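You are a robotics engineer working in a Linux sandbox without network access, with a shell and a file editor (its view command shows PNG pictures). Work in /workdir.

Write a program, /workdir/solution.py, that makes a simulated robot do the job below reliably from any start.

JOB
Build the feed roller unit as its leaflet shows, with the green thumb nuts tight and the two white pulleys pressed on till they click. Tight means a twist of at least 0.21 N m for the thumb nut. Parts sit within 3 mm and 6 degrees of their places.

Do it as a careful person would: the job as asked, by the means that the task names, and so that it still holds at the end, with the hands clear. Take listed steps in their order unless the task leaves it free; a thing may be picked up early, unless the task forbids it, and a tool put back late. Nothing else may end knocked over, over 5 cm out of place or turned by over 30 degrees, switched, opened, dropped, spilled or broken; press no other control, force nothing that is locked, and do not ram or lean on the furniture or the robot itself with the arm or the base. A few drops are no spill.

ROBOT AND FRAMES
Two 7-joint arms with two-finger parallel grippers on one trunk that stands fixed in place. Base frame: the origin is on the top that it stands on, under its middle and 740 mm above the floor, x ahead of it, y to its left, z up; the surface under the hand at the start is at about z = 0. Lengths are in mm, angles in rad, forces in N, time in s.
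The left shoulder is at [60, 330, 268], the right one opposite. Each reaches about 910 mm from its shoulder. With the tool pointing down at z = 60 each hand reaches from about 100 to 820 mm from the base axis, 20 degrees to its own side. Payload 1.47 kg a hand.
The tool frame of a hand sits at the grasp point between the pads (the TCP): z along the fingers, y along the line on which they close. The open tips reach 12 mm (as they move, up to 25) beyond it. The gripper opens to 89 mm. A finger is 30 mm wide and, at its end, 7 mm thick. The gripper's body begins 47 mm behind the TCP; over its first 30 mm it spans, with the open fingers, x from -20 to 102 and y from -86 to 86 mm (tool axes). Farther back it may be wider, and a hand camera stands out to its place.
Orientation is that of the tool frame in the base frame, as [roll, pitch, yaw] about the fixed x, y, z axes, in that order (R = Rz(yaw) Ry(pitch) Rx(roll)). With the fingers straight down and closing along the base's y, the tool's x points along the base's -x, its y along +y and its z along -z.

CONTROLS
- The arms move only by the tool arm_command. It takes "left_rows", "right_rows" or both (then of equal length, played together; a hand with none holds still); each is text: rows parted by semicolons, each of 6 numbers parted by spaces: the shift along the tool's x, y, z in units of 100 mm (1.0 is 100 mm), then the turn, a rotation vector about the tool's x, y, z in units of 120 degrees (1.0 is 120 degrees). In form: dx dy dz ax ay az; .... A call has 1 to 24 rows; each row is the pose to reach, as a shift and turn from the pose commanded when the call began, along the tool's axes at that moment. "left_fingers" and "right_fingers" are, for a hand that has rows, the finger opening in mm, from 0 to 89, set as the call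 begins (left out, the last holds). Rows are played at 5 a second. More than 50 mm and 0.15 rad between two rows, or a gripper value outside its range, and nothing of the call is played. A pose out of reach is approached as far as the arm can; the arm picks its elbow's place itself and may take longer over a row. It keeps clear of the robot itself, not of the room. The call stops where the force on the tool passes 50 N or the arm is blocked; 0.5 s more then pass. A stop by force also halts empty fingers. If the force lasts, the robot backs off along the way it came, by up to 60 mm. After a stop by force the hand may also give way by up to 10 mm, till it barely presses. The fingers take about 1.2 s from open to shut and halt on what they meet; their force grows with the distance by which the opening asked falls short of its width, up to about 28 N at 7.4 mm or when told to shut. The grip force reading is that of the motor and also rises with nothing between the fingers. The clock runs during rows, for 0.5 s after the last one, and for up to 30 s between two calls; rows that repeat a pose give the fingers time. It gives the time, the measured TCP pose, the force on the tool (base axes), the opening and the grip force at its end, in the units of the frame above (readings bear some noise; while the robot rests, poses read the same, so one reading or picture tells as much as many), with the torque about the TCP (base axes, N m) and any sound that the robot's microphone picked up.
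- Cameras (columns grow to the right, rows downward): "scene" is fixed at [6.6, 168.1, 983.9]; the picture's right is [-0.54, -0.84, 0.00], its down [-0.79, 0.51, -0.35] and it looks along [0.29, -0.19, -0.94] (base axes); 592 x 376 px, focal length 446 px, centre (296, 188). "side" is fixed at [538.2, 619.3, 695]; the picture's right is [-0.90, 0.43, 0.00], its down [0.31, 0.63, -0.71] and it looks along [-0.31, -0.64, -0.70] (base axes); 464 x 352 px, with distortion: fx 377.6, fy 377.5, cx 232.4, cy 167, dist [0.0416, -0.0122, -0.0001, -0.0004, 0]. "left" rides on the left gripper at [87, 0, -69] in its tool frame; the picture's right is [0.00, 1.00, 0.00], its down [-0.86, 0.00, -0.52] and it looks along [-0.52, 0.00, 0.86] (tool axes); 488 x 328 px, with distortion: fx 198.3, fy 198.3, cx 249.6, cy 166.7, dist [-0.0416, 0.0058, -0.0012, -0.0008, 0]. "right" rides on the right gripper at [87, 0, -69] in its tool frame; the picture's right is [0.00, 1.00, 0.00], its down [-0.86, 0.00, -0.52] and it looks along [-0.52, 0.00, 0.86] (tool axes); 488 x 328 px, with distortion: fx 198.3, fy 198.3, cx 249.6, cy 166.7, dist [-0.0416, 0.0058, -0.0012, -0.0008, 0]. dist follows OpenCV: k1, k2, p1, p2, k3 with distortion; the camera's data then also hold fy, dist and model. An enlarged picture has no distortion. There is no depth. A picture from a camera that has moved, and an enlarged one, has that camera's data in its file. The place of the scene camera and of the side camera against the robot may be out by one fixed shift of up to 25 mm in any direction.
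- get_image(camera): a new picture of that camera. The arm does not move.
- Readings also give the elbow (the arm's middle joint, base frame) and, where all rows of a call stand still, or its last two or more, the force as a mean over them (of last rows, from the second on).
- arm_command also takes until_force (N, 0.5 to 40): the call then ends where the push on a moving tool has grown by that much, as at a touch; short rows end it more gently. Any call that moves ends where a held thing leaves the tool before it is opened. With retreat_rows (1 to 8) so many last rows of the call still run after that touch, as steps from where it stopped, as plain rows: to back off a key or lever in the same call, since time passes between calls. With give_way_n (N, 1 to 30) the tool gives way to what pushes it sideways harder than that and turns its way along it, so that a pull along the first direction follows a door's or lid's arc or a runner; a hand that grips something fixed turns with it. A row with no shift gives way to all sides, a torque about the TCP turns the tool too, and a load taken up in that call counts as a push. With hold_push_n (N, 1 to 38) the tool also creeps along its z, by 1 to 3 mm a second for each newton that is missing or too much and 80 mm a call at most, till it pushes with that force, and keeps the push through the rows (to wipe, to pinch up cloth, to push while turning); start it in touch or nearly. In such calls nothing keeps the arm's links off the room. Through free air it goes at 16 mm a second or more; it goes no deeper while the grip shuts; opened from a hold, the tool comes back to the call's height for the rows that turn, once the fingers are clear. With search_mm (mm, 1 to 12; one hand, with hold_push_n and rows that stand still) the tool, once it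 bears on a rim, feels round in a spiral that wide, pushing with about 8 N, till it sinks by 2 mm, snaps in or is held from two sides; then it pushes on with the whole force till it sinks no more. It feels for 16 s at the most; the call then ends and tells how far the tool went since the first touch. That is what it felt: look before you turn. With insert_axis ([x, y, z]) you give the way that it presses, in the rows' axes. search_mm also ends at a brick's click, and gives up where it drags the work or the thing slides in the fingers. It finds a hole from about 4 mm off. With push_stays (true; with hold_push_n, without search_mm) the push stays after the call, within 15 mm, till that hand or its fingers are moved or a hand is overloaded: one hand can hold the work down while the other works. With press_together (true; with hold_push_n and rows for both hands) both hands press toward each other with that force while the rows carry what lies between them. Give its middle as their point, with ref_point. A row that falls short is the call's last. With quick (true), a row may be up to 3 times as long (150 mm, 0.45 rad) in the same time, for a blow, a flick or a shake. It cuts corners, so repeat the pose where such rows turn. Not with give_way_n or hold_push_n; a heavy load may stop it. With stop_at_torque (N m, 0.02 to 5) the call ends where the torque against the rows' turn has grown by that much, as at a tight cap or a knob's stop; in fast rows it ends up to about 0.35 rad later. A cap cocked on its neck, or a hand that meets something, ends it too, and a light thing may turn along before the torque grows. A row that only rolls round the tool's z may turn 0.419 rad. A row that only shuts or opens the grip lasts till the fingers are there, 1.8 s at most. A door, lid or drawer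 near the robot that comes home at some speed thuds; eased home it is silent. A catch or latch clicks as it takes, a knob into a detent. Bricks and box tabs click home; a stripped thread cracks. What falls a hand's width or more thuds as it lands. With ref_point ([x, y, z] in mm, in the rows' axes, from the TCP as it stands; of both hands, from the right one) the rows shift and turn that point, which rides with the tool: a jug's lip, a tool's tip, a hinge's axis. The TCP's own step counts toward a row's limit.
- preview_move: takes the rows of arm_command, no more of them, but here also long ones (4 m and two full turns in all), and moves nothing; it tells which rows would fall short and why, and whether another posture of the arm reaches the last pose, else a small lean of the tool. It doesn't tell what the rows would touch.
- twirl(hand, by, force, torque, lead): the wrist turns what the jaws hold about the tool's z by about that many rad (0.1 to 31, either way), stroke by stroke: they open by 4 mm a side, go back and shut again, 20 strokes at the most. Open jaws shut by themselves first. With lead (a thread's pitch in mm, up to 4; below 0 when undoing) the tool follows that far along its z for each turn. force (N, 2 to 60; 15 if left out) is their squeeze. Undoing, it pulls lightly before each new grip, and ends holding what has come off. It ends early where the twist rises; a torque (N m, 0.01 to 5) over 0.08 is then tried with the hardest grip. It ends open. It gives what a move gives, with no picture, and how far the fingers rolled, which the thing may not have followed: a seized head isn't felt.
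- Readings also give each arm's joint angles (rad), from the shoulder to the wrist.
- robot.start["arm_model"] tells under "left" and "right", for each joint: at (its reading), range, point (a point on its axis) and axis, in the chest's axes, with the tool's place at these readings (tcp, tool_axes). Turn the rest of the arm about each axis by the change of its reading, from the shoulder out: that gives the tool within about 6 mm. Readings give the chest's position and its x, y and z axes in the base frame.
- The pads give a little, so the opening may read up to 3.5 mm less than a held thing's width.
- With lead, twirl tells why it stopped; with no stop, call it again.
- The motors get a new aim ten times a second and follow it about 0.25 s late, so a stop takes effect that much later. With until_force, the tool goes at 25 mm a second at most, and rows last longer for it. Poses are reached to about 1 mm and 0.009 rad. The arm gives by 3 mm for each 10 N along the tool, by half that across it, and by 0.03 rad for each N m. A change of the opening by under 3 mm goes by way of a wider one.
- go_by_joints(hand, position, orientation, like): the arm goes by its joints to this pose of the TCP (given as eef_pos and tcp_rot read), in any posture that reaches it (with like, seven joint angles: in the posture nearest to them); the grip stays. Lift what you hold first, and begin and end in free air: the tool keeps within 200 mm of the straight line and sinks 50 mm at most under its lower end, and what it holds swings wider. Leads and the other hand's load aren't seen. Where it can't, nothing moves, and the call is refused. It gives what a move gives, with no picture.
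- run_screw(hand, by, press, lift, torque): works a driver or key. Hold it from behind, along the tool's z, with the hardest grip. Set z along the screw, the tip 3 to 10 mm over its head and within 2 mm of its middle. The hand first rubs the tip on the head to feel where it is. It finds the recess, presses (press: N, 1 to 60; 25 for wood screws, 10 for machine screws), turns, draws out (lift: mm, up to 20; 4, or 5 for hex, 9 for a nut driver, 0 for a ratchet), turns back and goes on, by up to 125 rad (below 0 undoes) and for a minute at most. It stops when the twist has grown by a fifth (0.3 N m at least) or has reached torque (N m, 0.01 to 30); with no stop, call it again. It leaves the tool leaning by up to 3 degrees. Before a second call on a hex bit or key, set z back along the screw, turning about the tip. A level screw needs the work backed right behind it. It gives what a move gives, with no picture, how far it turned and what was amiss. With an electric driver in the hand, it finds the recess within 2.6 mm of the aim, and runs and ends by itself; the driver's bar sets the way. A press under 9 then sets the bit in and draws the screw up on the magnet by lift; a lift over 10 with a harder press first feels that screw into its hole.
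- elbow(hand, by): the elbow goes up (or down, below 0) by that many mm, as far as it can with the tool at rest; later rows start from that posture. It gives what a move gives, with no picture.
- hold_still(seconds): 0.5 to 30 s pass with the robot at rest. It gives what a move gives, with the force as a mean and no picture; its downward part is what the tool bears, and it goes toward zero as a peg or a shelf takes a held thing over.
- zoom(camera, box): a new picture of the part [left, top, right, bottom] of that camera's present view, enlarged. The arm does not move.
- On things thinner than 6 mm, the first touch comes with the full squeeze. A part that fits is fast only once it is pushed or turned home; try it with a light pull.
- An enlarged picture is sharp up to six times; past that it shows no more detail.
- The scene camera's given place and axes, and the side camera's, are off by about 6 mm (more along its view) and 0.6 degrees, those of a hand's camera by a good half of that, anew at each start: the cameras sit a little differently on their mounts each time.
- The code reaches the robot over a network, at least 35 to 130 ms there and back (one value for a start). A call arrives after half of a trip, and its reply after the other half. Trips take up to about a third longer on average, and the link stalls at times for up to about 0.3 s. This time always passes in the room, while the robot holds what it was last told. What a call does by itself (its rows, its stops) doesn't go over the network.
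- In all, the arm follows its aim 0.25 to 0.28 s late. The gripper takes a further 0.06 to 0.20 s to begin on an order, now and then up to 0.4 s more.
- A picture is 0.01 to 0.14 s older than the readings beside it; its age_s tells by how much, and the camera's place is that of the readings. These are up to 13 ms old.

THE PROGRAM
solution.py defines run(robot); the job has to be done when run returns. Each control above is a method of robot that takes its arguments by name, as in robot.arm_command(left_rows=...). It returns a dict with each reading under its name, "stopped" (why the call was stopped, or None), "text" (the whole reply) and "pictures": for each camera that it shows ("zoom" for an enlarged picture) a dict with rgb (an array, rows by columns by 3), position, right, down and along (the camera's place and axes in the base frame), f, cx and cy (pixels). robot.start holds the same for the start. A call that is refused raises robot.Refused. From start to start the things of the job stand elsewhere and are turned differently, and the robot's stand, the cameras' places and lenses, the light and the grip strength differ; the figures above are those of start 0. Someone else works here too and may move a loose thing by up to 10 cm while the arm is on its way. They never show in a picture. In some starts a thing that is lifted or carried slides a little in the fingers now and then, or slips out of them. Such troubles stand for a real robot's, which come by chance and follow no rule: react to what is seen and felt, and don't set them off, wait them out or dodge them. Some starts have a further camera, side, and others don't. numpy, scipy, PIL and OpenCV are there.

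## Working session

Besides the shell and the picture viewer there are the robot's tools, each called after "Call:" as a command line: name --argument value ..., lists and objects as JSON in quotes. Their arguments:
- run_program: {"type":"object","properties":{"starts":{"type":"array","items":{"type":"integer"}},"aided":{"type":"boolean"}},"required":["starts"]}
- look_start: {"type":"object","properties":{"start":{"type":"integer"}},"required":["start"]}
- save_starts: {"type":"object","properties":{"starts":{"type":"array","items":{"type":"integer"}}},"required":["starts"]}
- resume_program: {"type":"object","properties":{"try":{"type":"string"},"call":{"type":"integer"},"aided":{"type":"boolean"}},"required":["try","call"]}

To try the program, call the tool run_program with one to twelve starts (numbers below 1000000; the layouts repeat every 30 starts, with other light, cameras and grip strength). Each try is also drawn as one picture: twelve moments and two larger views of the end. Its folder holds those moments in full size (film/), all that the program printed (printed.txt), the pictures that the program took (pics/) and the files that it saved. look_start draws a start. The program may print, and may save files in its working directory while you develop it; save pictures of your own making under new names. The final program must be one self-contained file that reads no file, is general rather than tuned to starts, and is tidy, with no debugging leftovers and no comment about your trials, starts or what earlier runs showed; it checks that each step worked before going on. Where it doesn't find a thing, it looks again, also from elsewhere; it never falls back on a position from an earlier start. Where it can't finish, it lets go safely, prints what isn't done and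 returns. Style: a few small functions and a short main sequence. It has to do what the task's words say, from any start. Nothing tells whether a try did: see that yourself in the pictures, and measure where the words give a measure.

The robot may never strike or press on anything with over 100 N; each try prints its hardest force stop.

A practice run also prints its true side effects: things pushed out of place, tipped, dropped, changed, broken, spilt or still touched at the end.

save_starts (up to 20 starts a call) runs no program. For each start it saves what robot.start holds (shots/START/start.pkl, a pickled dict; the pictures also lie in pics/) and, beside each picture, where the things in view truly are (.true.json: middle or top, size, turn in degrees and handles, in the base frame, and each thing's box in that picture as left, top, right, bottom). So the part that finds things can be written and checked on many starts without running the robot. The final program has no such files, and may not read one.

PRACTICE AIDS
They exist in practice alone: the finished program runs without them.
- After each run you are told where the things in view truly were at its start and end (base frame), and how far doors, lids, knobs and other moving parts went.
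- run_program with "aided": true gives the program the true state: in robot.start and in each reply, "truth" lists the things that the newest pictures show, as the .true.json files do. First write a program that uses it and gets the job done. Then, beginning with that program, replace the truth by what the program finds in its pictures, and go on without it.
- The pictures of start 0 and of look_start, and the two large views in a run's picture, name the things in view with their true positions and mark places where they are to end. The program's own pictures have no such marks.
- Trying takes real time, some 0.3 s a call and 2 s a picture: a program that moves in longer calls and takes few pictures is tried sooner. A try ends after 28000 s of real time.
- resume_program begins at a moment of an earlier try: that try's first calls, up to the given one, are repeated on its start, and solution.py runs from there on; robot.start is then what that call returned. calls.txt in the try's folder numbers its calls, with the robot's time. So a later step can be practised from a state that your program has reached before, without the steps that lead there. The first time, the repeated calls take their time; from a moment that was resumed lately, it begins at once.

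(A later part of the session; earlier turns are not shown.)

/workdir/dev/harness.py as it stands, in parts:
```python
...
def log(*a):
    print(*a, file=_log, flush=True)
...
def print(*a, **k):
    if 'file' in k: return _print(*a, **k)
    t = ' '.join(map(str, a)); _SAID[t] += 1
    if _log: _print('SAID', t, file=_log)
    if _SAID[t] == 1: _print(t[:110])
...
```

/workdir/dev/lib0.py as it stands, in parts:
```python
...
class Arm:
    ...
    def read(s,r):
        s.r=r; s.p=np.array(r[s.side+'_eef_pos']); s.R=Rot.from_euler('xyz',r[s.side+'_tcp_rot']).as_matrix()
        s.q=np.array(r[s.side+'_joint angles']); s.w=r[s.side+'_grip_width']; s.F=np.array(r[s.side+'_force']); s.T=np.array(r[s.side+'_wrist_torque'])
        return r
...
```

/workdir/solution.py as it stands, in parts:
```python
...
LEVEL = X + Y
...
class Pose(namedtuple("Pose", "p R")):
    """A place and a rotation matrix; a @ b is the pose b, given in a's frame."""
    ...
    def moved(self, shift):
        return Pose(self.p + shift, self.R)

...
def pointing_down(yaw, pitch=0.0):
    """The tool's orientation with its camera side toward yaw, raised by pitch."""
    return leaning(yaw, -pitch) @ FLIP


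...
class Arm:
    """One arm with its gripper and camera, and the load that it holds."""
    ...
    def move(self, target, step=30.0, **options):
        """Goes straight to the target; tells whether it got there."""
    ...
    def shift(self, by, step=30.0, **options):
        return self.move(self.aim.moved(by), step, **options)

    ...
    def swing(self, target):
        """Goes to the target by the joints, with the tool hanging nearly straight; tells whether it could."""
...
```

```bash
cd /workdir; cat dev/harness.py; cat dev/x_ent.py; cat xb.sh rb.sh dev/sum.sh dev/x_on.py; ls runs
```

```text
# ======================= development harness (not part of the final program)
import pickle as _pk, time as _tm, traceback as _tb
np.set_printoptions(precision=2, suppress=True, linewidth=220)
_log = None; CAP = 4000
def log(*a):
    print(*a, file=_log, flush=True)
class _Proxy:
    def __init__(s, robot):
        s._r = robot; s.start = robot.start; s.Refused = robot.Refused; s.n = 0; s.t0 = _tm.time(); s.clock = robot.start['clock']
    def __getattr__(s, name):
        f = getattr(s._r, name)
        def call(**k):
            s.n += 1
            if _tm.time() - s.t0 > CAP: raise RuntimeError('time cap')
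            a = {q: (v if not q.endswith('_rows') else '%d:%s' % (v.count(';') + 1, np.array(v.split(';')[-1].split(), float) * [100, 100, 100, 120, 120, 120])) for q, v in k.items() if q != 'like'}
            a = {q: (np.array(v) if isinstance(v, list) else round(v, 2) if isinstance(v, float) else v) for q, v in a.items()}
            head = '  #%d %s %s' % (s.n, name, ' '.join('%s=%s' % kv for kv in a.items()))
            try: r = f(**k)
            except s._r.Refused as e:
                log(head, 'REFUSED', str(e)[:200]); raise
            side = k.get('hand') or ('left' if 'left_rows' in k else 'right')
            if side + '_eef_pos' in r and name != 'preview_move':
                s.clock = r.get('clock', s.clock)
                extra = {q: v for q, v in r.items() if q not in s.start and q not in ('truth','stops so far') and 'joints allow' not in q and 'mean force' not in q}
                log(head, '->', 't%.0f' % s.clock, 'p', r[side + '_eef_pos'], 'F', r[side + '_force'], 'T', r[side + '_wrist_torque'], 'w', r[side + '_grip_width'], r[side + '_finger_force'], (r['stopped'] or '').replace('the force on the tool','F').replace(' (left hand)','').replace(' (right hand)','')[:110], extra or '')
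            elif name == 'preview_move': log(head, '->', r['text'][:200].replace('\n', ' '))
            else: log(head)
            return r
        return call
def draw(view, items, name=None):
    im = np.ascontiguousarray(cv2.resize(view.rgb, None, fx=2, fy=2, interpolation=cv2.INTER_CUBIC))
    for shape, pose in items:
        for u, v in view.project(view.trace(shape, pose)[0]):
            if abs(u) < 1e4 and abs(v) < 1e4: cv2.circle(im, (int(round((2 * u + .5) * 8)), int(round((2 * v + .5) * 8))), 10, (255, 0, 255), -1, cv2.LINE_AA, 3)
    if name: cv2.imwrite(name + '.jpg', im[..., ::-1])
    return im
def _fmt(x):
    if isinstance(x, Fit): return 'None' if x.shape is None else '%s %s t%.0f/%.0f s%.2f' % (x.shape.name.split()[-1], x.pose.p.round(1), tilt_of(x.pose.axis) / DEG, bearing(x.pose.axis) / DEG, x.score)
    if isinstance(x, Grip): return 'grip %.1f %s pitch %d tool %s tilt %.0f yaw %.0f held %s' % (x.cost, x.arm.side, x.pitch, x.tool.p.round(1), tilt_of(-x.tool.axis) / DEG, bearing(x.tool.R[:, 0]) / DEG, x.held.p.round(1))
    if isinstance(x, Pose): return '%s ax%s' % (x.p.round(1), (x.axis / DEG).round(1))
    if isinstance(x, Step): return x.shape.name
    if isinstance(x, (Round, Plate)): return x.name
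    if isinstance(x, Arm): return x.side
    if isinstance(x, (float, np.floating)): return '%.2f' % x
    if isinstance(x, list): return '[%s]' % ' | '.join(_fmt(y) for y in x[:30] if not isinstance(y, View))
    return str(x)[:60]
def _wrap(cls, name, pre=False):
    f = getattr(cls, name)
    def g(self, *a, **k):
        if pre: log('>>', name, *map(_fmt, a))
        t = _tm.process_time()
        try: r = f(self, *a, **k)
        except Trouble as e:
            log('!!', name, e); raise
        log('==', name, *([] if pre else map(_fmt, a)), '->', _fmt(r), 'cpu%.0f' % (_tm.process_time() - t), '#%d' % ROBOT.n); return r
    setattr(cls, name, g)
_refine = refine; _LAST = []
def refine(views, shape, pose, *a, **k):
    f = _refine(views, shape, pose, *a, **k); _LAST.append((views, f)); del _LAST[:-400]; return f
def _snap(cls, name, pick):
    f = getattr(cls, name)
    def g(self, *a, **k):
        del _LAST[:]
        try: return f(self, *a, **k)
        finally:
            if _LAST:
                views, fit = pick(_LAST); log('   fits', name, _fmt(fit) if name != 'in_hand' else _fmt([_LAST[0][1], fit]))
                cv2.imwrite('%04d_%s.jpg' % (ROBOT.n, name), cv2.resize(np.hstack([draw(v, [(fit.shape, fit.pose)])[:, 160:816] for v in views]), None, fx=.6, fy=.6, interpolation=cv2.INTER_AREA)[..., ::-1])
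    setattr(cls, name, g)
def _state(b):
    return dict(fixtures=[tuple(x) for x in b.fixtures], base=tuple(b.base), active=b.active and b.active.side, ndone=len(b.done), loose=[(f.shape.name, tuple(f.pose), f.score) for f in b.loose],
                arms=[(a.error, a.grey, a.base and tuple(a.base), tuple(a.mount), {k: a.lens[k] for k in ('f', 'cx', 'cy', 'dist')}) for a in b.arms], aims=[tuple(a.aim) for a in b.arms])
def restore(robot, st):
    robot.start = dict(robot.start); robot.start['pictures'] = {k: dict(a[4], position=[0, 0, 0], right=X, down=Y, along=Z) for k, a in zip(('left', 'right'), st['arms'])}
    b = Bench(robot); shapes = {s.name: s for s in KIT}
    for k, (arm, a) in enumerate(zip(b.arms, st['arms'])):
        arm.error, arm.grey, arm.base, arm.mount = a[0], a[1], a[2] and Pose(*a[2]), Pose(*a[3])
        if 'aims' in st and np.linalg.norm(st['aims'][k][0] - arm.pose.p) < 7: arm.aim = Pose(*st['aims'][k])
    b.fixtures = [Block(*x) for x in st['fixtures']]; b.base = Pose(*st['base']); b.active = {a.side: a for a in b.arms}.get(st['active'])
    b.loose = [Fit(shapes[n], Pose(*p), s) for n, p, s in st['loose']]; b.done = ORDER[:st['ndone'] if 'ndone' in st else len(st['fitted'])]
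    b.tiles = [View(dict(rgb=cv2.imdecode(np.frombuffer(j, np.uint8), 1), f=f, cx=c[0] + .5, cy=c[1] + .5, position=e, right=A[:, 0], down=A[:, 1], along=A[:, 2]), 500, np.zeros(6), g) for j, f, c, e, A, g in st.get('tiles', ())]
    if 'fitted' in st: b.fixtures = [x for x in b.fixtures if x.top != STUD_TOP and tuple(x.half)[:2] != (90, 40)]
    return b
BENCH = []
def _hooks():
    bi = Bench.__init__
    Bench.__init__ = lambda self, r: (bi(self, r), BENCH.append(self))[0]
    for n in ('clasp', 'in_hand'): _snap(Fitter, n, lambda L: max(L, key=lambda x: x[1].score))
    _snap(Bench, 'inspect', lambda L: max([x for x in L if x[0] is L[-1][0]], key=lambda x: x[1].score))
    _snap(Bench, 'examine', lambda L: max([x for x in L if x[0] is L[-1][0]], key=lambda x: x[1].score))
    for n in ('examine', 'hints_in'): _wrap(Bench, n)
    for n in ('search', 'calibrate'): _wrap(Bench, n, True)
    for n in ('direct_grip', 'enter'): _wrap(Fitter, n)
    for n in ('clasp', 'restage', 'fit', 'put_back', 'redo'): _wrap(Fitter, n, True)
    f = Fitter.fit
    def g(self, *a):
        if not self.bench.done: _pk.dump([(cv2.imencode('.jpg', v.rgb, [1, 92])[1].tobytes(), v.f, v.centre, v.eye, v.axes, v.grey) for v in self.bench.tiles], open('tiles.pkl', 'wb'))
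        _pk.dump(_state(self.bench), open('state%04d.pkl' % ROBOT.n, 'wb')); return f(self, *a)
    Fitter.fit = g
    tr = Bench.track
    def tk(self, arm, views):
        n = len(_LAST); r = tr(self, arm, views); log('   base', _fmt(_LAST[-1][1]), 'shift %.1f' % r); return r
    Bench.track = tk
    ins = Bench.inspect
    def ik(self, arm, step, x, enough):
        r = ins(self, arm, step, x, enough)
        if r: log('HEIGHT', step.shape.name, r.pose.p - seat_on(arm.base, step, x).p)
        return r
    Bench.inspect = ik
    h = Fitter.in_hand
    def k(self, arm):
        old = arm.load.held; h(self, arm); new = arm.load.held
        log('   held', old.p, '->', new.p - old.p, turn_between(old.R, new.R) / DEG)
    Fitter.in_hand = k
_print = print; _SAID = Counter()
def print(*a, **k):
    if 'file' in k: return _print(*a, **k)
    t = ' '.join(map(str, a)); _SAID[t] += 1
    if _log: _print('SAID', t, file=_log)
    if _SAID[t] == 1: _print(t[:110])
_run = run
def run(robot):
    global _log, ROBOT
    _log = open('log.txt', 'w'); ROBOT = _Proxy(robot); t = _tm.time(); _hooks()
    try:
        if '_STATE' in globals():
            import base64; ROBOT.n = _CALL; experiment(ROBOT, restore(ROBOT, _pk.loads(base64.b64decode(_STATE))))
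        else: _run(ROBOT)
    except Exception:
        log(_tb.format_exc()); print(_tb.format_exc().strip().split('\n')[-1][:200])
    print('done', len(BENCH[-1].done) if BENCH else 0, 'calls', ROBOT.n, 'clock', ROBOT.clock, 'real %.0f' % (_tm.time() - t), 'cpu %.0f' % _tm.process_time())
def experiment(robot, bench):
    fitter = Fitter(bench); step, x = ORDER[0]
    part, grip = fitter.choose(step, x); fitter.take(part, grip); arm = grip.arm
    tool = fitter.bring(arm, alike(step.shape, seat_on(arm.base, step, x)), entry(step) + UNIT_TOP + 20 - step.mouth, leeway(step))
    seat = tool @ arm.load.held; level = tool.p[2] + entry(step)
    for k in range(10):
        for name in 'FGD':
            off = (1.0, 1.6)[k % 2] * heading(0.5 * k - 2.2)
            arm.move(Pose(tool.p * LEVEL + Z * (level + 8), tool.R), 20, until_force=15); fitter.in_hand(arm)
            centre = (Pose(seat.p, seat.R) @ arm.load.held.inverse()).p * LEVEL
            hover = Pose(centre + off + Z * (level + 8), tool.R)
            arm.move(hover, 20, until_force=15); p0 = arm.pose.p
            arm.shift(-Z * 17, 3, until_force=5, give_way_n=1.5); arm.aim = arm.pose
            p1 = arm.pose.p
            if p1[2] > level - 5.5:
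                if name == 'D': arm.note(robot.arm_command(**{arm.side + '_rows': '; '.join(['0 0 0 0 0 0'] * 10)}, hold_push_n=10, give_way_n=1))
                if name == 'F': arm.shift(-Z * 8, 0.35, until_force=14, give_way_n=1)
                if name == 'G': arm.command([arm.aim.moved(-Z * d) for d in np.r_[1.5, np.linspace(3, 7, 20)]], until_force=16, give_way_n=1)
                arm.aim = arm.pose
            log('TRY', name, 'from', (p0 - centre)[:2], 'touch', p1 - centre - Z * level, 'end', arm.pose.p - centre - Z * level, 'held', arm.load.held.p[0].round(1))
            arm.shift(Z * (level + 3 - arm.aim.p[2]), 5, give_way_n=2); arm.aim = arm.pose
#!/bin/bash
# experiment build: xb.sh dev/x1.py
cd /workdir; { for f in src/[1-8]* "$@" dev/harness.py; do cat $f; echo; done; } > solution.py; python3 -m py_compile solution.py
#!/bin/bash
# resume build: rb.sh runs/017_start2 CALL [experiment.py]   (default experiment: carry on with the job)
cd /workdir; python3 - "$1" "$2" <<'P'
import sys, base64, pickle, os
d, n = sys.argv[1], int(sys.argv[2])
st = pickle.load(open('%s/state%04d.pkl' % (d, n), 'rb'))
if os.path.exists(d + '/tiles.pkl'): st['tiles'] = pickle.load(open(d + '/tiles.pkl', 'rb'))
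open('dev/_state.py', 'w').write('_STATE = %r\n_CALL = %d\n' % (base64.b64encode(pickle.dumps(st)).decode(), n))
P
./xb.sh dev/_state.py ${3:-dev/x_on.py}
#!/bin/bash
# dev/sum.sh run_dir [all]: compact account of a try
pat='^(>> (restage|put_back|redo)|== enter.*False|SAID|Traceback|[A-Za-z_.<>]*(Error|Stuck|Trouble))'
[ -n "$2" ] && pat='^(>> (clasp|restage|put_back|redo)|== (enter|examine)|SAID|   (held|base|fits inspect)|HEIGHT|Traceback|[A-Za-z_.<>]*(Error|Stuck|Trouble))'
awk '/^  #/{n=$1} /^>> fit/{f=1} f||/SAID/{print $0, n}' $1/log.txt | grep -E "$pat" | sed 's/ ax\[[^]]*\]//g; s/  */ /g; s/ cpu[0-9]* #[0-9]*//; s/\[ /[/g; s/ \]/]/g' | cut -c1-170
def experiment(robot, bench):
    fitter = Fitter(bench)
    bench.search(None)
    try:
        for step, x in ORDER[len(bench.done):]:
            fitter.install(step, x)
    except Stuck as reason: print('given up', reason)
    fitter.withdraw()
003_start0
004_start0
005_start0
006_start0
007_start3
008_start13
008_start21
008_start23
008_start24
008_start27
008_start7
008_start8
008_start9
009_start0
010_start0
011_start0
012_start0
013_start0
014_start0
015_start13
015_start15
015_start21
015_start24
015_start3
015_start7
015_start8
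015_start9
016_start0
016_start10
016_start2
017_start0
017_start2
018_start0
018_start2
018_start22
018_start24
018_start3
018_start9
019_start13
020_start0
020_start1
020_start11
020_start13
020_start21
020_start25
020_start3
020_start5
020_start8
020_start9
021_start1
021_start11
021_start12
021_start13
021_start14
021_start25
021_start3
021_start4
021_start5
021_start6
021_start8
021_start9
022_start11
023_start16
023_start17
023_start18
023_start19
023_start20
023_start26
024_start11
025_start32
025_start37
025_start40
025_start41
025_start42
025_start44
025_start45
025_start46
025_start47
025_start52
025_start54
025_start55
026_start37
027_start37
```

```bash
cd /workdir; grep TRY runs/027_start37/log.txt | cut -c1-200; grep -n "bronze bush" runs/025_start41/log.txt | grep ">> fit"
```

```text
TRY F from [-0.4  -1.03] touch [-0.3  -0.63 -1.15] end [-0.5  -0.03 -5.85] held 0.8
TRY G from [-0.35 -1.15] touch [ 0.05 -0.85 -0.85] end [-0.65  0.05 -3.95] held 0.7
TRY D from [-1.1  -0.14] touch [-0.3  -0.44 -1.75] end [ -0.3    0.06 -10.35] held 0.7
TRY F from [-0.47 -1.95] touch [ 0.03 -1.65 -1.05] end [-0.87 -0.45 -2.55] held 0.3
TRY G from [-0.03 -0.99] touch [ 0.07 -1.29 -2.15] end [-0.53 -1.09 -5.85] held -0.4
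TRY D from [-0.51 -1.68] touch [-0.11 -1.48 -2.25] end [ -0.71  -0.78 -11.05] held -0.2
TRY F from [ 0.73 -1.26] touch [ 0.33 -1.06 -2.35] end [-0.97 -1.26 -6.75] held -1.2
TRY G from [ 0.51 -1.45] touch [ 0.11 -1.15 -2.65] end [-0.89 -1.55 -6.85] held -1.1
TRY D from [ 1.04 -1.25] touch [ 1.74 -0.95 -1.55] end [ 1.44 -0.85 -1.75] held -1.3
TRY F from [ 0.48 -1.5 ] touch [ 0.48 -1.3  -2.75] end [-0.12 -1.7  -7.75] held -1.5
TRY G from [ 1.61 -1.3 ] touch [ 1.21 -1.6  -2.15] end [-0.29 -1.8  -3.55] held -1.5
TRY D from [ 0.78 -0.99] touch [ 1.38 -0.59 -1.85] end [ 2.58 -0.09 -2.05] held -1.6
TRY F from [1.26 0.49] touch [ 0.56 -0.21 -2.25] end [ 0.66  0.79 -2.25] held -1.8
TRY G from [ 1.3  -0.43] touch [ 1.4  -0.03 -2.35] end [-0.3  -1.63 -4.25] held -1.8
TRY D from [ 0.38 -0.8 ] touch [ 0.48 -0.5  -2.55] end [-0.12 -1.6  -3.65] held -2.5
TRY F from [2.09 1.44] touch [ 1.99  1.64 -2.75] end [ 0.79  0.64 -2.95] held -3.4
TRY G from [1.46 0.43] touch [ 1.06  0.33 -2.85] end [-1.94 -0.57 -3.45] held -2.9
TRY D from [1.98 0.93] touch [ 1.48  1.33 -2.75] end [ 1.98  1.33 -3.25] held -3.2
TRY F from [0.23 0.99] touch [-0.57  0.59 -3.55] end [-0.57  1.49 -3.25] held -3.1
TRY G from [0.06 0.04] touch [ 0.06  0.04 -3.15] end [-1.24  0.04 -3.35] held -3.7
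TRY D from [1.12 0.75] touch [ 0.42  0.45 -3.05] end [ 0.62  0.85 -4.15] held -3.7
TRY F from [0.56 1.33] touch [ 0.26  0.93 -4.05] end [-2.04  0.63 -4.05] held -4.4
TRY G from [0.29 1.55] touch [ 1.49  1.65 -3.85] end [-0.61  1.05 -4.05] held -4.4
TRY D from [0.42 0.86] touch [ 1.32  1.86 -4.15] end [ 2.02  2.36 -4.75] held -4.6
TRY F from [-0.77  1.31] touch [-0.07  1.61 -4.85] end [-1.97  1.01 -5.15] held -5.5
TRY G from [-0.27  0.68] touch [ 0.43  0.78 -4.85] end [-1.67  0.08 -4.85] held -5.6
TRY D from [-0.43  0.81] touch [-0.93  0.61 -5.15] end [ 0.37  0.81 -5.35] held -5.7
TRY F from [-1.01  0.74] touch [-0.71  0.84 -5.05] end [-1.71  0.24 -5.15] held -5.7
TRY G from [-1.58  1.17] touch [-1.08  1.37 -5.25] end [-2.88  1.17 -5.25] held -5.6
TRY D from [-1.07  0.86] touch [ 0.03  1.16 -5.35] end [ 0.43  1.46 -5.85] held -5.8
274:>> fit bronze bush 17.00
330:>> fit bronze bush 17.00
378:>> fit bronze bush -17.00
1104:>> fit bronze bush 17.00
```

```bash
cd /workdir; sed -n '1104,1260p' runs/025_start41/log.txt | cut -c1-260 | grep -v "zoom" | head -90
```

```text
>> fit bronze bush 17.00
== direct_grip bush [443.6 304.5   8.6] t0/-81 s0.90 bronze bush 17.00 [0] -> grip 3.4 left pitch 0 tool [443.6 304.5  35.6] tilt 0 yaw 96 held [ 0.  0. 27.] cpu0 #779
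== direct_grip bush [ 331.3 -187.4    9.3] t0/-54 s0.83 bronze bush 17.00 [0] -> grip 4.4 right pitch 0 tool [ 331.3 -187.4   36.3] tilt 0 yaw 96 held [ 0.  0. 27.] cpu0 #779
>> clasp bush [443.6 304.5   8.6] t0/-81 s0.90 grip 3.4 left pitch 0 tool [443.6 304.5  35.6] tilt 0 yaw 96 held [ 0.  0. 27.]
  #780 arm_command right_rows=1:[ -5.96   0.   -28.04   0.     0.     0.  ] -> t1615 p [271.3, 46.2, 331.0] F [0.6, -0.5, -0.3] T [-0.02, -0.02, -0.01] w 53.3 0.0  
  #781 go_by_joints hand=right position=[ 110. -810.  400.] orientation=[-3.14  0.   -1.4 ] -> t1619 p [109.4, -810.2, 399.9] F [-0.3, -0.1, 0.1] T [0.0, 0.0, 0.01] w 53.3 0.1  
  #782 go_by_joints hand=left position=[443.57 304.48 125.3 ] orientation=[-3.14 -0.    1.68] -> t1622 p [444.2, 304.0, 125.2] F [0.9, -0.2, -0.2] T [0.01, 0.0, 0.02] w 53.0 0.1  
  #783 arm_command left_rows=2:[-0.    0.   39.73  0.    0.    0.  ] -> t1623 p [443.8, 304.1, 85.5] F [0.5, 0.4, 0.7] T [0.02, 0.03, 0.03] w 53.0 0.1  
  #784 arm_command left_rows=1:[0. 0. 0. 0. 0. 0.] left_fingers=30.0 -> t1624 p [443.5, 304.2, 85.0] F [1.1, -0.4, 0.5] T [0.0, 0.01, -0.01] w 30.3 0.1  
  #786 arm_command until_force=6 left_rows=3:[ 0.26  0.19 30.    0.    0.    0.  ] -> t1626 p [444.7, 304.1, 55.4] F [0.9, -0.7, 0.0] T [0.01, 0.02, 0.01] w 30.3 0.0  
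  #787 arm_command until_force=6 left_rows=4:[-0.  0. 20.  0.  0.  0.] -> t1628 p [444.6, 305.5, 34.8] F [-0.1, -0.3, 0.3] T [0.01, 0.02, 0.01] w 30.3 0.0  
  #788 arm_command left_rows=1:[0. 0. 0. 0. 0. 0.] left_fingers=0.0 -> t1629 p [444.8, 305.5, 35.0] F [1.1, -0.1, 0.5] T [0.03, 0.02, 0.0] w 21.0 28.0  
   fits clasp bush [443.7 304.8   8.6] t0/-81 s0.89
== clasp -> None cpu0 #788
  #789 arm_command left_rows=4:[  0.  -0. -25.   0.   0.   0.] -> t1630 p [443.6, 304.6, 60.5] F [-0.2, 0.9, -0.5] T [-0.02, 0.01, 0.02] w 21.0 28.5  
  #790 arm_command left_rows=6:[   0.01   -0.   -162.06    0.      0.      0.  ] -> t1632 p [443.5, 305.2, 223.4] F [0.6, -0.4, -0.4] T [-0.03, 0.0, -0.01] w 21.0 27.2  
  #791 go_by_joints hand=left position=[262.06 125.76 222.63] orientation=[-3.14  0.   -1.57] -> t1636 p [262.5, 125.7, 222.8] F [1.2, -0.4, -0.2] T [-0.01, -0.02, 0.01] w 21.0 27.6  
  #792 arm_command left_rows=2:[ 0.  0. 30.  0.  0.  0.] -> t1637 p [263.9, 125.8, 192.7] F [0.3, 0.6, -0.9] T [0.01, 0.03, 0.03] w 21.0 27.8  
   fits in_hand [bush [263.8 125.  166.5] t0/-80 s0.80 | bush [263.8 125.  166.5] t0/-80 s0.80]
   held [-0.56 -0.   26.23] -> [ 1.31  0.07 -0.  ] [ 0.   -0.18  0.  ]
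  #794 arm_command until_force=8 left_rows=1:[-1.4  -0.07 12.   -0.    0.18 -0.  ] -> t1638 p [264.0, 127.2, 181.3] F [-0.2, 0.2, -1.0] T [0.0, -0.02, 0.0] w 21.0 28.1  
  #795 arm_command until_force=5 give_way_n=1.5 left_rows=6:[-0.05 -0.   17.    0.    0.    0.  ] -> t1640 p [264.1, 127.6, 164.1] F [0.3, -0.3, -0.6] T [0.01, 0.01, 0.0] w 21.0 27.9  
== enter left [262.1 127.2 139.1] ax[ -0.   -0.2 -57.3] 33.50 -> True cpu0 #795
  #796 arm_command until_force=7 give_way_n=1.5 left_rows=6:[-0.07 -0.   23.5   0.    0.    0.  ] -> t1642 p [264.7, 126.9, 149.0] F [-0.2, 0.5, 0.6] T [0.02, -0.01, -0.02] w 21.0 27.8 stopped in row 6: F changed by as much as was asked; the commanded pose now
  #797 arm_command until_force=7 give_way_n=1.5 left_rows=3:[ 0.02 -0.01  8.87  0.    0.    0.  ] -> t1643 p [264.7, 126.9, 148.9] F [-0.5, 0.3, -0.2] T [0.02, 0.01, -0.01] w 21.0 27.7 stopped in row 2: F changed by as much as was asked; the commanded pose now
  #798 arm_command until_force=7 give_way_n=1.5 left_rows=3:[ 0.02 -0.01  8.77  0.    0.    0.  ] -> t1644 p [264.7, 126.8, 148.9] F [-0.1, 1.1, 0.7] T [0.01, -0.01, -0.01] w 21.0 28.2 stopped in row 2: F changed by as much as was asked; the commanded pose now
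  #799 arm_command until_force=7 give_way_n=1.5 left_rows=3:[ 0.02 -0.01  8.77  0.    0.    0.  ] -> t1645 p [264.8, 126.8, 148.8] F [-0.5, -0.6, 0.3] T [0.01, -0.01, 0.0] w 21.0 28.2 stopped in row 3: F changed by as much as was asked; the commanded pose now 
  #800 arm_command left_rows=1:[0. 0. 0. 0. 0. 0.] left_fingers=30.0 -> t1646 p [264.8, 126.8, 148.8] F [0.1, -0.3, 0.5] T [0.02, -0.03, 0.0] w 29.4 0.0  
  #801 arm_command left_rows=4:[ -0.06   0.02 -30.     0.     0.     0.  ] -> t1647 p [264.9, 127.5, 178.8] F [-0.6, 0.0, -0.6] T [0.04, 0.01, 0.01] w 29.4 0.1  
  #802 arm_command left_rows=2:[ -0.07   0.02 -36.21   0.     0.     0.  ] -> t1649 p [265.7, 126.8, 215.7] F [-0.9, 0.0, -0.1] T [0.01, 0.0, 0.01] w 29.4 0.1  
  #803 go_by_joints hand=left position=[250.72 127.36 297.39] orientation=[3.14 0.21 3.14] -> t1651 p [251.4, 127.0, 297.7] F [0.0, 0.0, -0.2] T [0.02, 0.02, -0.02] w 29.4 0.0  
  #806 go_by_joints hand=left position=[273.4  125.29 297.39] orientation=[3.14 0.21 0.  ] -> t1655 p [274.0, 125.4, 297.4] F [0.8, -0.4, 0.0] T [0.03, 0.01, 0.01] w 29.4 0.0  
   base plate [261.8 110.3   7.1] t0/0 s0.41 shift 1.1
   fits inspect bush [263.6 126.4 123.9] t0/166 s0.55
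HEIGHT bronze bush [ 1.81 -0.84 11.04]
>> redo bush [263.6 126.4 123.9] t0/166 s0.55 bronze bush 17.00
>> clasp bush [263.6 126.4 123.9] t0/166 s0.55 grip 2.8 left pitch 0 tool [263.6 126.4 150.9] tilt 0 yaw -90 held [ 0.  0. 27.]
  #809 go_by_joints hand=left position=[263.54 126.44 215.71] orientation=[-3.14 -0.   -1.57] -> t1659 p [263.7, 126.3, 215.9] F [-0.5, -0.2, 0.3] T [0.02, 0.02, 0.0] w 29.4 0.1  
  #810 arm_command left_rows=1:[-0.    0.01 14.78  0.    0.    0.  ] -> t1660 p [263.4, 126.8, 201.1] F [-0.2, 0.7, -0.1] T [0.03, 0.01, -0.01] w 29.4 0.0  
  #811 arm_command left_rows=1:[0. 0. 0. 0. 0. 0.] left_fingers=30.0 -> t1661 p [263.5, 126.8, 201.0] F [-0.2, 0.5, -0.9] T [-0.01, -0.02, 0.0] w 29.4 0.0  
  #813 arm_command until_force=6 left_rows=3:[ 1.03 -0.86 30.    0.    0.    0.  ] -> t1663 p [264.4, 125.2, 171.0] F [-0.4, -0.5, -0.2] T [-0.04, -0.01, 0.0] w 29.4 0.1  
  #814 arm_command until_force=6 left_rows=4:[-0.  0. 20.  0.  0.  0.] -> t1664 p [265.3, 124.6, 151.0] F [0.5, 0.2, 0.1] T [-0.05, 0.01, -0.01] w 29.4 0.0  
  #815 arm_command left_rows=1:[0. 0. 0. 0. 0. 0.] left_fingers=0.0 -> t1666 p [265.1, 124.7, 150.8] F [-0.7, 0.3, 0.1] T [-0.02, 0.05, -0.02] w 21.1 27.5  
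   fits clasp bush [264.4 125.4 123.9] t0/166 s0.74
== clasp -> None cpu0 #815
  #816 arm_command until_force=7 give_way_n=1.5 left_rows=3:[-0.    0.    9.96  0.    0.    0.  ] -> t1666 p [265.2, 124.6, 150.5] F [-0.2, 0.6, -0.4] T [-0.02, 0.0, 0.02] w 21.1 28.2 stopped in row 3: F changed by as much as was asked; the commanded pose now 
  #817 arm_command until_force=7 give_way_n=1.5 left_rows=3:[ 0.02 -0.01  9.53  0.    0.    0.  ] -> t1668 p [265.2, 124.5, 150.5] F [-0.3, 1.3, 0.4] T [0.03, 0.01, 0.01] w 21.1 27.5 stopped in row 3: F changed by as much as was asked; the commanded pose now l
  #818 arm_command until_force=7 give_way_n=1.5 left_rows=3:[ 0.02 -0.01  9.53  0.    0.    0.  ] -> t1669 p [265.2, 124.6, 150.5] F [-1.2, 0.2, 0.4] T [0.03, -0.02, -0.01] w 21.1 27.6 stopped in row 2: F changed by as much as was asked; the commanded pose now
  #819 arm_command until_force=7 give_way_n=1.5 left_rows=3:[ 0.02 -0.01  9.53  0.    0.    0.  ] -> t1670 p [265.2, 124.5, 150.5] F [-0.3, 0.7, 0.3] T [0.03, 0.01, 0.01] w 21.1 28.2 stopped in row 2: F changed by as much as was asked; the commanded pose now l
  #820 arm_command left_rows=1:[0. 0. 0. 0. 0. 0.] left_fingers=30.1 -> t1671 p [265.1, 124.5, 150.5] F [-0.4, -0.2, 0.5] T [0.04, -0.03, 0.0] w 29.5 0.1  
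  #821 arm_command left_rows=4:[ -0.06   0.05 -30.     0.     0.     0.  ] -> t1672 p [266.3, 124.7, 181.4] F [0.9, -0.2, -0.7] T [-0.02, -0.04, -0.01] w 29.5 0.0  
== redo -> None cpu0 #821
  #822 arm_command left_rows=2:[ -0.07   0.06 -35.21   0.     0.     0.  ] -> t1674 p [265.7, 125.1, 216.2] F [0.5, -1.1, 0.1] T [-0.01, 0.02, -0.01] w 29.5 0.0  
  #823 go_by_joints hand=left position=[250.41 128.22 297.39] orientation=[3.14 0.21 3.14] -> t1676 p [251.2, 127.5, 298.0] F [0.8, -0.1, -0.9] T [-0.01, 0.0, -0.02] w 29.5 0.0  
  #826 go_by_joints hand=left position=[273.1  126.34 297.39] orientation=[3.14 0.21 0.  ] -> t1680 p [273.0, 126.6, 297.4] F [0.0, -0.4, 0.3] T [0.01, -0.02, -0.01] w 29.5 0.0  
   base plate [261.9 110.1   7.1] t0/0 s0.35 shift 0.0
   fits inspect bush [263.  127.1 126.2] t0/60 s0.53
HEIGHT bronze bush [ 1.2  -0.22 13.29]
>> redo bush [263.  127.1 126.2] t0/60 s0.53 bronze bush 17.00
>> clasp bush [263.  127.1 126.2] t0/60 s0.53 grip 2.6 left pitch 0 tool [263.  127.1 153.2] tilt 0 yaw -90 held [ 0.  0. 27.]
  #829 go_by_joints hand=left position=[262.97 127.07 215.71] orientation=[ 3.14 -0.   -1.57] -> t1692 p [263.5, 126.9, 216.2] F [0.3, -0.4, -0.7] T [-0.01, 0.03, -0.02] w 29.5 0.0  
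  #830 arm_command left_rows=1:[-0.   -0.   12.52  0.    0.    0.  ] -> t1693 p [263.9, 126.7, 202.8] F [0.4, -0.2, -1.1] T [-0.04, -0.01, -0.03] w 29.5 0.0  
  #831 arm_command left_rows=1:[0. 0. 0. 0. 0. 0.] left_fingers=30.0 -> t1694 p [263.8, 126.8, 202.8] F [-0.7, 0.2, -0.9] T [0.04, -0.01, 0.01] w 29.5 0.0  
  #833 arm_command until_force=6 left_rows=3:[ 2.59 -1.61 30.    0.    0.    0.  ] -> t1696 p [264.8, 124.0, 171.7] F [0.2, -0.1, -0.5] T [-0.02, -0.04, 0.0] w 29.5 0.1  
  #834 arm_command until_force=6 left_rows=4:[-0.  0. 20.  0.  0.  0.] -> t1697 p [265.4, 125.0, 152.6] F [0.2, 0.5, 0.9] T [-0.02, 0.02, -0.01] w 29.5 0.0  
  #835 arm_command left_rows=1:[0. 0. 0. 0. 0. 0.] left_fingers=0.0 -> t1699 p [265.2, 125.0, 152.4] F [0.5, 0.0, 1.2] T [0.04, 0.01, 0.01] w 21.1 27.4  
   fits clasp bush [264.6 124.5 126.2] t0/60 s0.63
== clasp -> None cpu0 #835
  #836 arm_command until_force=7 give_way_n=1.5 left_rows=3:[-0.   -0.   11.88  0.    0.    0.  ] -> t1700 p [265.2, 124.7, 152.3] F [-2.0, 1.2, 1.1] T [0.02, 0.07, 0.02] w 21.1 27.9 stopped in row 2: F changed by as much as was asked; the commanded pose now l
  #837 arm_command until_force=7 give_way_n=1.5 left_rows=3:[ 0.03 -0.02 10.99  0.    0.    0.  ] -> t1701 p [265.2, 124.7, 152.3] F [0.1, 1.2, 0.8] T [0.03, 0.03, 0.02] w 21.1 27.6 stopped in row 3: F changed by as much as was asked; the commanded pose now li
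  #838 arm_command until_force=7 give_way_n=1.5 left_rows=3:[ 0.03 -0.02 10.99  0.    0.    0.  ] -> t1702 p [265.1, 124.6, 152.2] F [0.3, 0.8, 0.7] T [0.01, -0.01, -0.02] w 21.1 28.0 stopped in row 2: F changed by as much as was asked; the commanded pose now 
  #839 arm_command until_force=7 give_way_n=1.5 left_rows=3:[ 0.03 -0.02 10.89  0.    0.    0.  ] -> t1703 p [265.2, 124.6, 152.2] F [0.2, 1.3, 0.3] T [0.01, 0.03, -0.01] w 21.1 28.4 stopped in row 2: F changed by as much as was asked; the commanded pose now l
  #840 arm_command left_rows=1:[0. 0. 0. 0. 0. 0.] left_fingers=30.1 -> t1704 p [265.2, 124.6, 152.1] F [-1.3, 0.6, 0.3] T [-0.01, -0.02, 0.01] w 30.4 0.2  
  #841 arm_command left_rows=4:[ -0.09   0.05 -30.     0.     0.     0.  ] -> t1705 p [265.5, 124.2, 181.4] F [0.1, 0.6, 0.3] T [0.01, -0.03, 0.01] w 30.4 0.1  
== redo -> None cpu0 #841
  #842 arm_command left_rows=2:[ -0.1    0.05 -33.51   0.     0.     0.  ] -> t1706 p [263.7, 124.6, 215.7] F [0.2, 0.0, 0.1] T [-0.03, -0.02, -0.03] w 30.4 0.1  
  #843 go_by_joints hand=left position=[250.41 128.22 297.39] orientation=[3.14 0.21 3.14] -> t1709 p [250.5, 128.1, 298.0] F [-0.3, -0.2, -0.5] T [0.01, -0.02, -0.02] w 30.4 0.0  
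  #846 go_by_joints hand=left position=[273.1  126.34 297.39] orientation=[3.14 0.21 0.  ] -> t1713 p [273.4, 126.5, 297.4] F [-0.4, -0.3, -0.4] T [0.02, -0.02, 0.02] w 30.4 0.1  
   base plate [262.1 109.9   7.1] t0/0 s0.41 shift 0.5
   fits inspect bush [263.  126.9 125.8] t0/-101 s0.53
HEIGHT bronze bush [ 1.24 -0.36 12.91]
>> redo bush [263.  126.9 125.8] t0/-101 s0.53 bronze bush 17.00
>> clasp bush [263.  126.9 125.8] t0/-101 s0.53 grip 2.6 left pitch 0 tool [263.  126.9 152.8] tilt 0 yaw -90 held [ 0.  0. 27.]
  #849 go_by_joints hand=left position=[262.99 126.91 215.71] orientation=[-3.14  0.   -1.57] -> t1718 p [263.6, 126.7, 215.9] F [0.3, 0.2, -0.2] T [0.01, 0.0, 0.0] w 30.4 0.1  
  #850 arm_command left_rows=1:[ 0.01  0.   12.9   0.    0.    0.  ] -> t1718 p [263.1, 127.1, 202.4] F [0.6, 0.9, 0.3] T [-0.03, -0.02, 0.03] w 30.4 0.0  
  #851 arm_command left_rows=1:[0. 0. 0. 0. 0. 0.] left_fingers=30.0 -> t1719 p [263.0, 127.2, 202.5] F [0.1, -0.1, 0.2] T [-0.03, 0.03, -0.01] w 30.4 0.0  
  #853 arm_command until_force=6 left_rows=3:[ 1.92 -1.4  30.    0.    0.    0.  ] -> t1721 p [264.6, 125.6, 172.6] F [-0.6, 0.7, 0.6] T [-0.02, 0.0, -0.03] w 30.4 0.1  
  #854 arm_command until_force=6 left_rows=4:[ 0.01  0.   20.    0.    0.    0.  ] -> t1722 p [263.9, 124.8, 152.8] F [-1.2, 0.1, -0.3] T [-0.01, 0.01, -0.02] w 30.4 0.0  
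  #855 arm_command left_rows=1:[0. 0. 0. 0. 0. 0.] left_fingers=0.0 -> t1724 p [263.9, 124.8, 152.9] F [0.9, -1.5, 0.2] T [-0.01, 0.0, 0.01] w 21.2 28.2  
   fits clasp bush [264.4 125.  125.8] t0/-101 s0.65
```

```bash
cd /workdir; cat > dev/t_land.py <<'E'
import re, glob, numpy as np
num=r'[-+]?\d+\.?\d*(?:e[-+]?\d+)?'
def vec(s): return np.array([float(x) for x in re.findall(num,s)])
rows=[]
for f in sorted(glob.glob('runs/025_start*/log.txt')+glob.glob('runs/021_start*/log.txt')):
    L=open(f).read().split('\n')
    for i,l in enumerate(L):
        if l.startswith('== enter'):
            tool=vec(l.split('[')[1].split(']')[0])
            j=i
            while j>0 and not L[j].startswith('   held'): j-=1
            k=j
            while k>0 and 'go_by_joints' not in L[k]: k-=1
            if j-k>5: continue
            g=vec(L[k].split('position=[')[1].split(']')[0]); 
            P=lambda l: vec(l.split(' p [')[1].split(']')[0])
            mv=[x for x in L[k+1:j] if 'arm_command' in x]
            if len(mv)!=1: continue
            r=vec(mv[0].split(':[')[1].split(']')[0])
            if abs(r[:2]).max()>.5: continue
            e0=P(L[k])-g; e1=P(mv[0])-g; e2=P(L[j+1])-tool; e3=P(L[j+2])-tool
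            rows.append(np.r_[e0[:2],e1[:2],e2[:2],e3[:2], 'stopped' in L[j+2], i-j])
A=np.array(rows); print(len(A)); np.set_printoptions(precision=2,suppress=True,linewidth=200)
print('mean',A[:,:8].mean(0)); print('sd',A[:,:8].std(0))
for ax in (0,1):
    B=A[:,ax:8:2]; print(np.corrcoef(B.T))
ok=A[:,8]==0
print('first ok',ok.mean())
r=np.hypot(A[:,4],A[:,5])
for lo,hi in ((0,.5),(.5,1),(1,1.5),(1.5,2),(2,4)):
    m=(r>=lo)&(r<hi); print(lo,hi,m.sum(),ok[m].mean().round(2))
E
python3 dev/t_land.py
```

```text
Traceback (most recent call last):
  File "/workdir/dev/t_land.py", line 21, in <module>
    e0=P(L[k])-g; e1=P(mv[0])-g; e2=P(L[j+1])-tool; e3=P(L[j+2])-tool
                                                       ~^^^^^^^^
  File "/workdir/dev/t_land.py", line 16, in <lambda>
    P=lambda l: vec(l.split(' p [')[1].split(']')[0])
                    ~~~~~~~~~~~~~~~^^^
IndexError: list index out of range
```

```bash
cd /workdir; sed -i "s/            e0=P(L\[k\])/            if ' p [' not in L[j+2] or ' p [' not in L[j+1]: continue\n            e0=P(L[k])/" dev/t_land.py; python3 dev/t_land.py
```

```text
415
mean [-0.02 -0.03  0.03  0.01 -0.06 -0.02 -0.02 -0.05]
sd [0.37 0.4  0.58 0.58 0.68 0.61 0.62 0.58]
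[[1.   0.08 0.11 0.09]
 [0.08 1.   0.41 0.42]
 [0.11 0.41 1.   0.82]
 [0.09 0.42 0.82 1.  ]]
[[1.   0.07 0.07 0.07]
 [0.07 1.   0.36 0.33]
 [0.07 0.36 1.   0.75]
 [0.07 0.33 0.75 1.  ]]
first ok 0.727710843373494
0 0.5 139 0.76
0.5 1 169 0.78
1 1.5 66 0.7
1.5 2 30 0.47
2 4 11 0.45
```

```bash
cd /workdir; cat > dev/x_land.py <<'E'
def run(robot):
    arm = Arm(robot, 'left'); rng = np.random.default_rng(0); out = []
    home = Pose(np.array([300., 150, 260]), pointing_down(0.0))
    for k in range(48):
        arm.swing(home.moved(Z * 40)); arm.move(home, 20)
        e0 = arm.pose.p - arm.aim.p; mode = k % 4; p0 = arm.pose.p; a0 = arm.aim.p
        d = -e0 * LEVEL - Z * (3 if mode > 1 else 0)
        opt = dict(until_force=5, give_way_n=1.5) if mode % 2 else {}
        arm.shift(d, 3, **opt); p1 = arm.pose.p
        arm.shift(-Z * 14, 3, until_force=5, give_way_n=1.5); p2 = arm.pose.p
        arm.shift(Z * 14, 20); p3 = arm.pose.p
        out.append(np.r_[mode, e0[:2], (p1 - a0)[:2], (p2 - a0)[:2], (p3 - a0)[:2]])
    A = np.array(out); np.save('land.npy', A)
    for m in range(4):
        B = A[A[:, 0] == m]
        print(m, np.sqrt((B[:, 1:] ** 2).mean(0)).round(2), 'd12', np.sqrt(((B[:, 5:7] - B[:, 3:5]) ** 2).mean()).round(2))
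E
for f in src/[1-8]* dev/x_land.py; do cat $f; echo; done > solution.py
```

```text
(no output)
```

Call:
run_program --starts '[0]'

```text
start 0: the program ran to its end; ended at 277 s after 240 calls; force stops 0; side effects: none; picture: runs/028_start0/film.png
truly, at the start (base frame, mm): bronze bush middle [297.0, 302.0, 17.0], turned -136.0 degrees; roller shaft middle [362.0, 215.0, 75.0], turned 97.0 degrees; feed roller middle [90.0, -76.0, 11.0], turned 118.0 degrees; feed roller middle [425.0, 296.0, 11.0], turned -56.0 degrees; short sleeve middle [169.0, 11.0, 15.0], turned -66.0 degrees; long pillar middle [349.0, 326.0, 52.0], turned 97.0 degrees; bronze bush middle [499.0, 297.0, 9.0], turned 177.0 degrees; bronze bush middle [446.0, -189.0, 9.0], turned -150.0 degrees; roller shaft middle [382.0, -132.0, 75.0], turned 90.0 degrees; feed roller middle [119.0, -155.0, 11.0], turned 10.0 degrees; feed roller middle [368.0, -182.0, 19.0], turned -15.0 degrees; short sleeve middle [337.0, -1.0, 15.0], turned -16.0 degrees; long pillar middle [382.0, -244.0, 52.0], turned 90.0 degrees; bronze bush middle [61.0, -157.0, 9.0], turned -7.0 degrees; top plate middle [417.0, 1.0, 5.0], turned -75.0 degrees; thumb nut middle [142.0, 60.0, 8.0], turned -105.0 degrees
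truly, at the end (base frame, mm): bronze bush middle [297.0, 302.0, 17.0], turned -136.0 degrees; roller shaft middle [362.0, 215.0, 75.0], turned 97.0 degrees; feed roller middle [90.0, -76.0, 11.0], turned 118.0 degrees; feed roller middle [425.0, 296.0, 11.0], turned -56.0 degrees; short sleeve middle [169.0, 11.0, 15.0], turned -66.0 degrees; long pillar middle [349.0, 326.0, 52.0], turned 97.0 degrees; bronze bush middle [499.0, 297.0, 9.0], turned 177.0 degrees; bronze bush middle [446.0, -189.0, 9.0], turned -150.0 degrees; roller shaft middle [382.0, -132.0, 75.0], turned 90.0 degrees; feed roller middle [119.0, -155.0, 11.0], turned 10.0 degrees; feed roller middle [368.0, -182.0, 19.0], turned -15.0 degrees; short sleeve middle [337.0, -1.0, 15.0], turned -16.0 degrees; long pillar middle [382.0, -244.0, 52.0], turned 90.0 degrees; bronze bush middle [61.0, -157.0, 9.0], turned -7.0 degrees; top plate middle [417.0, 1.0, 5.0], turned -75.0 degrees; thumb nut middle [142.0, 60.0, 8.0], turned -105.0 degrees
0 [0.72 0.83 0.5  0.71 0.41 0.66 0.83 0.91] d12 0.37
1 [0.81 0.83 0.33 0.31 0.28 0.25 0.81 0.78] d12 0.36
2 [0.79 0.55 0.54 0.48 0.58 0.39 0.97 0.61] d12 0.27
3 [0.92 0.71 0.46 0.39 0.48 0.38 0.78 0.59] d12 0.43
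```

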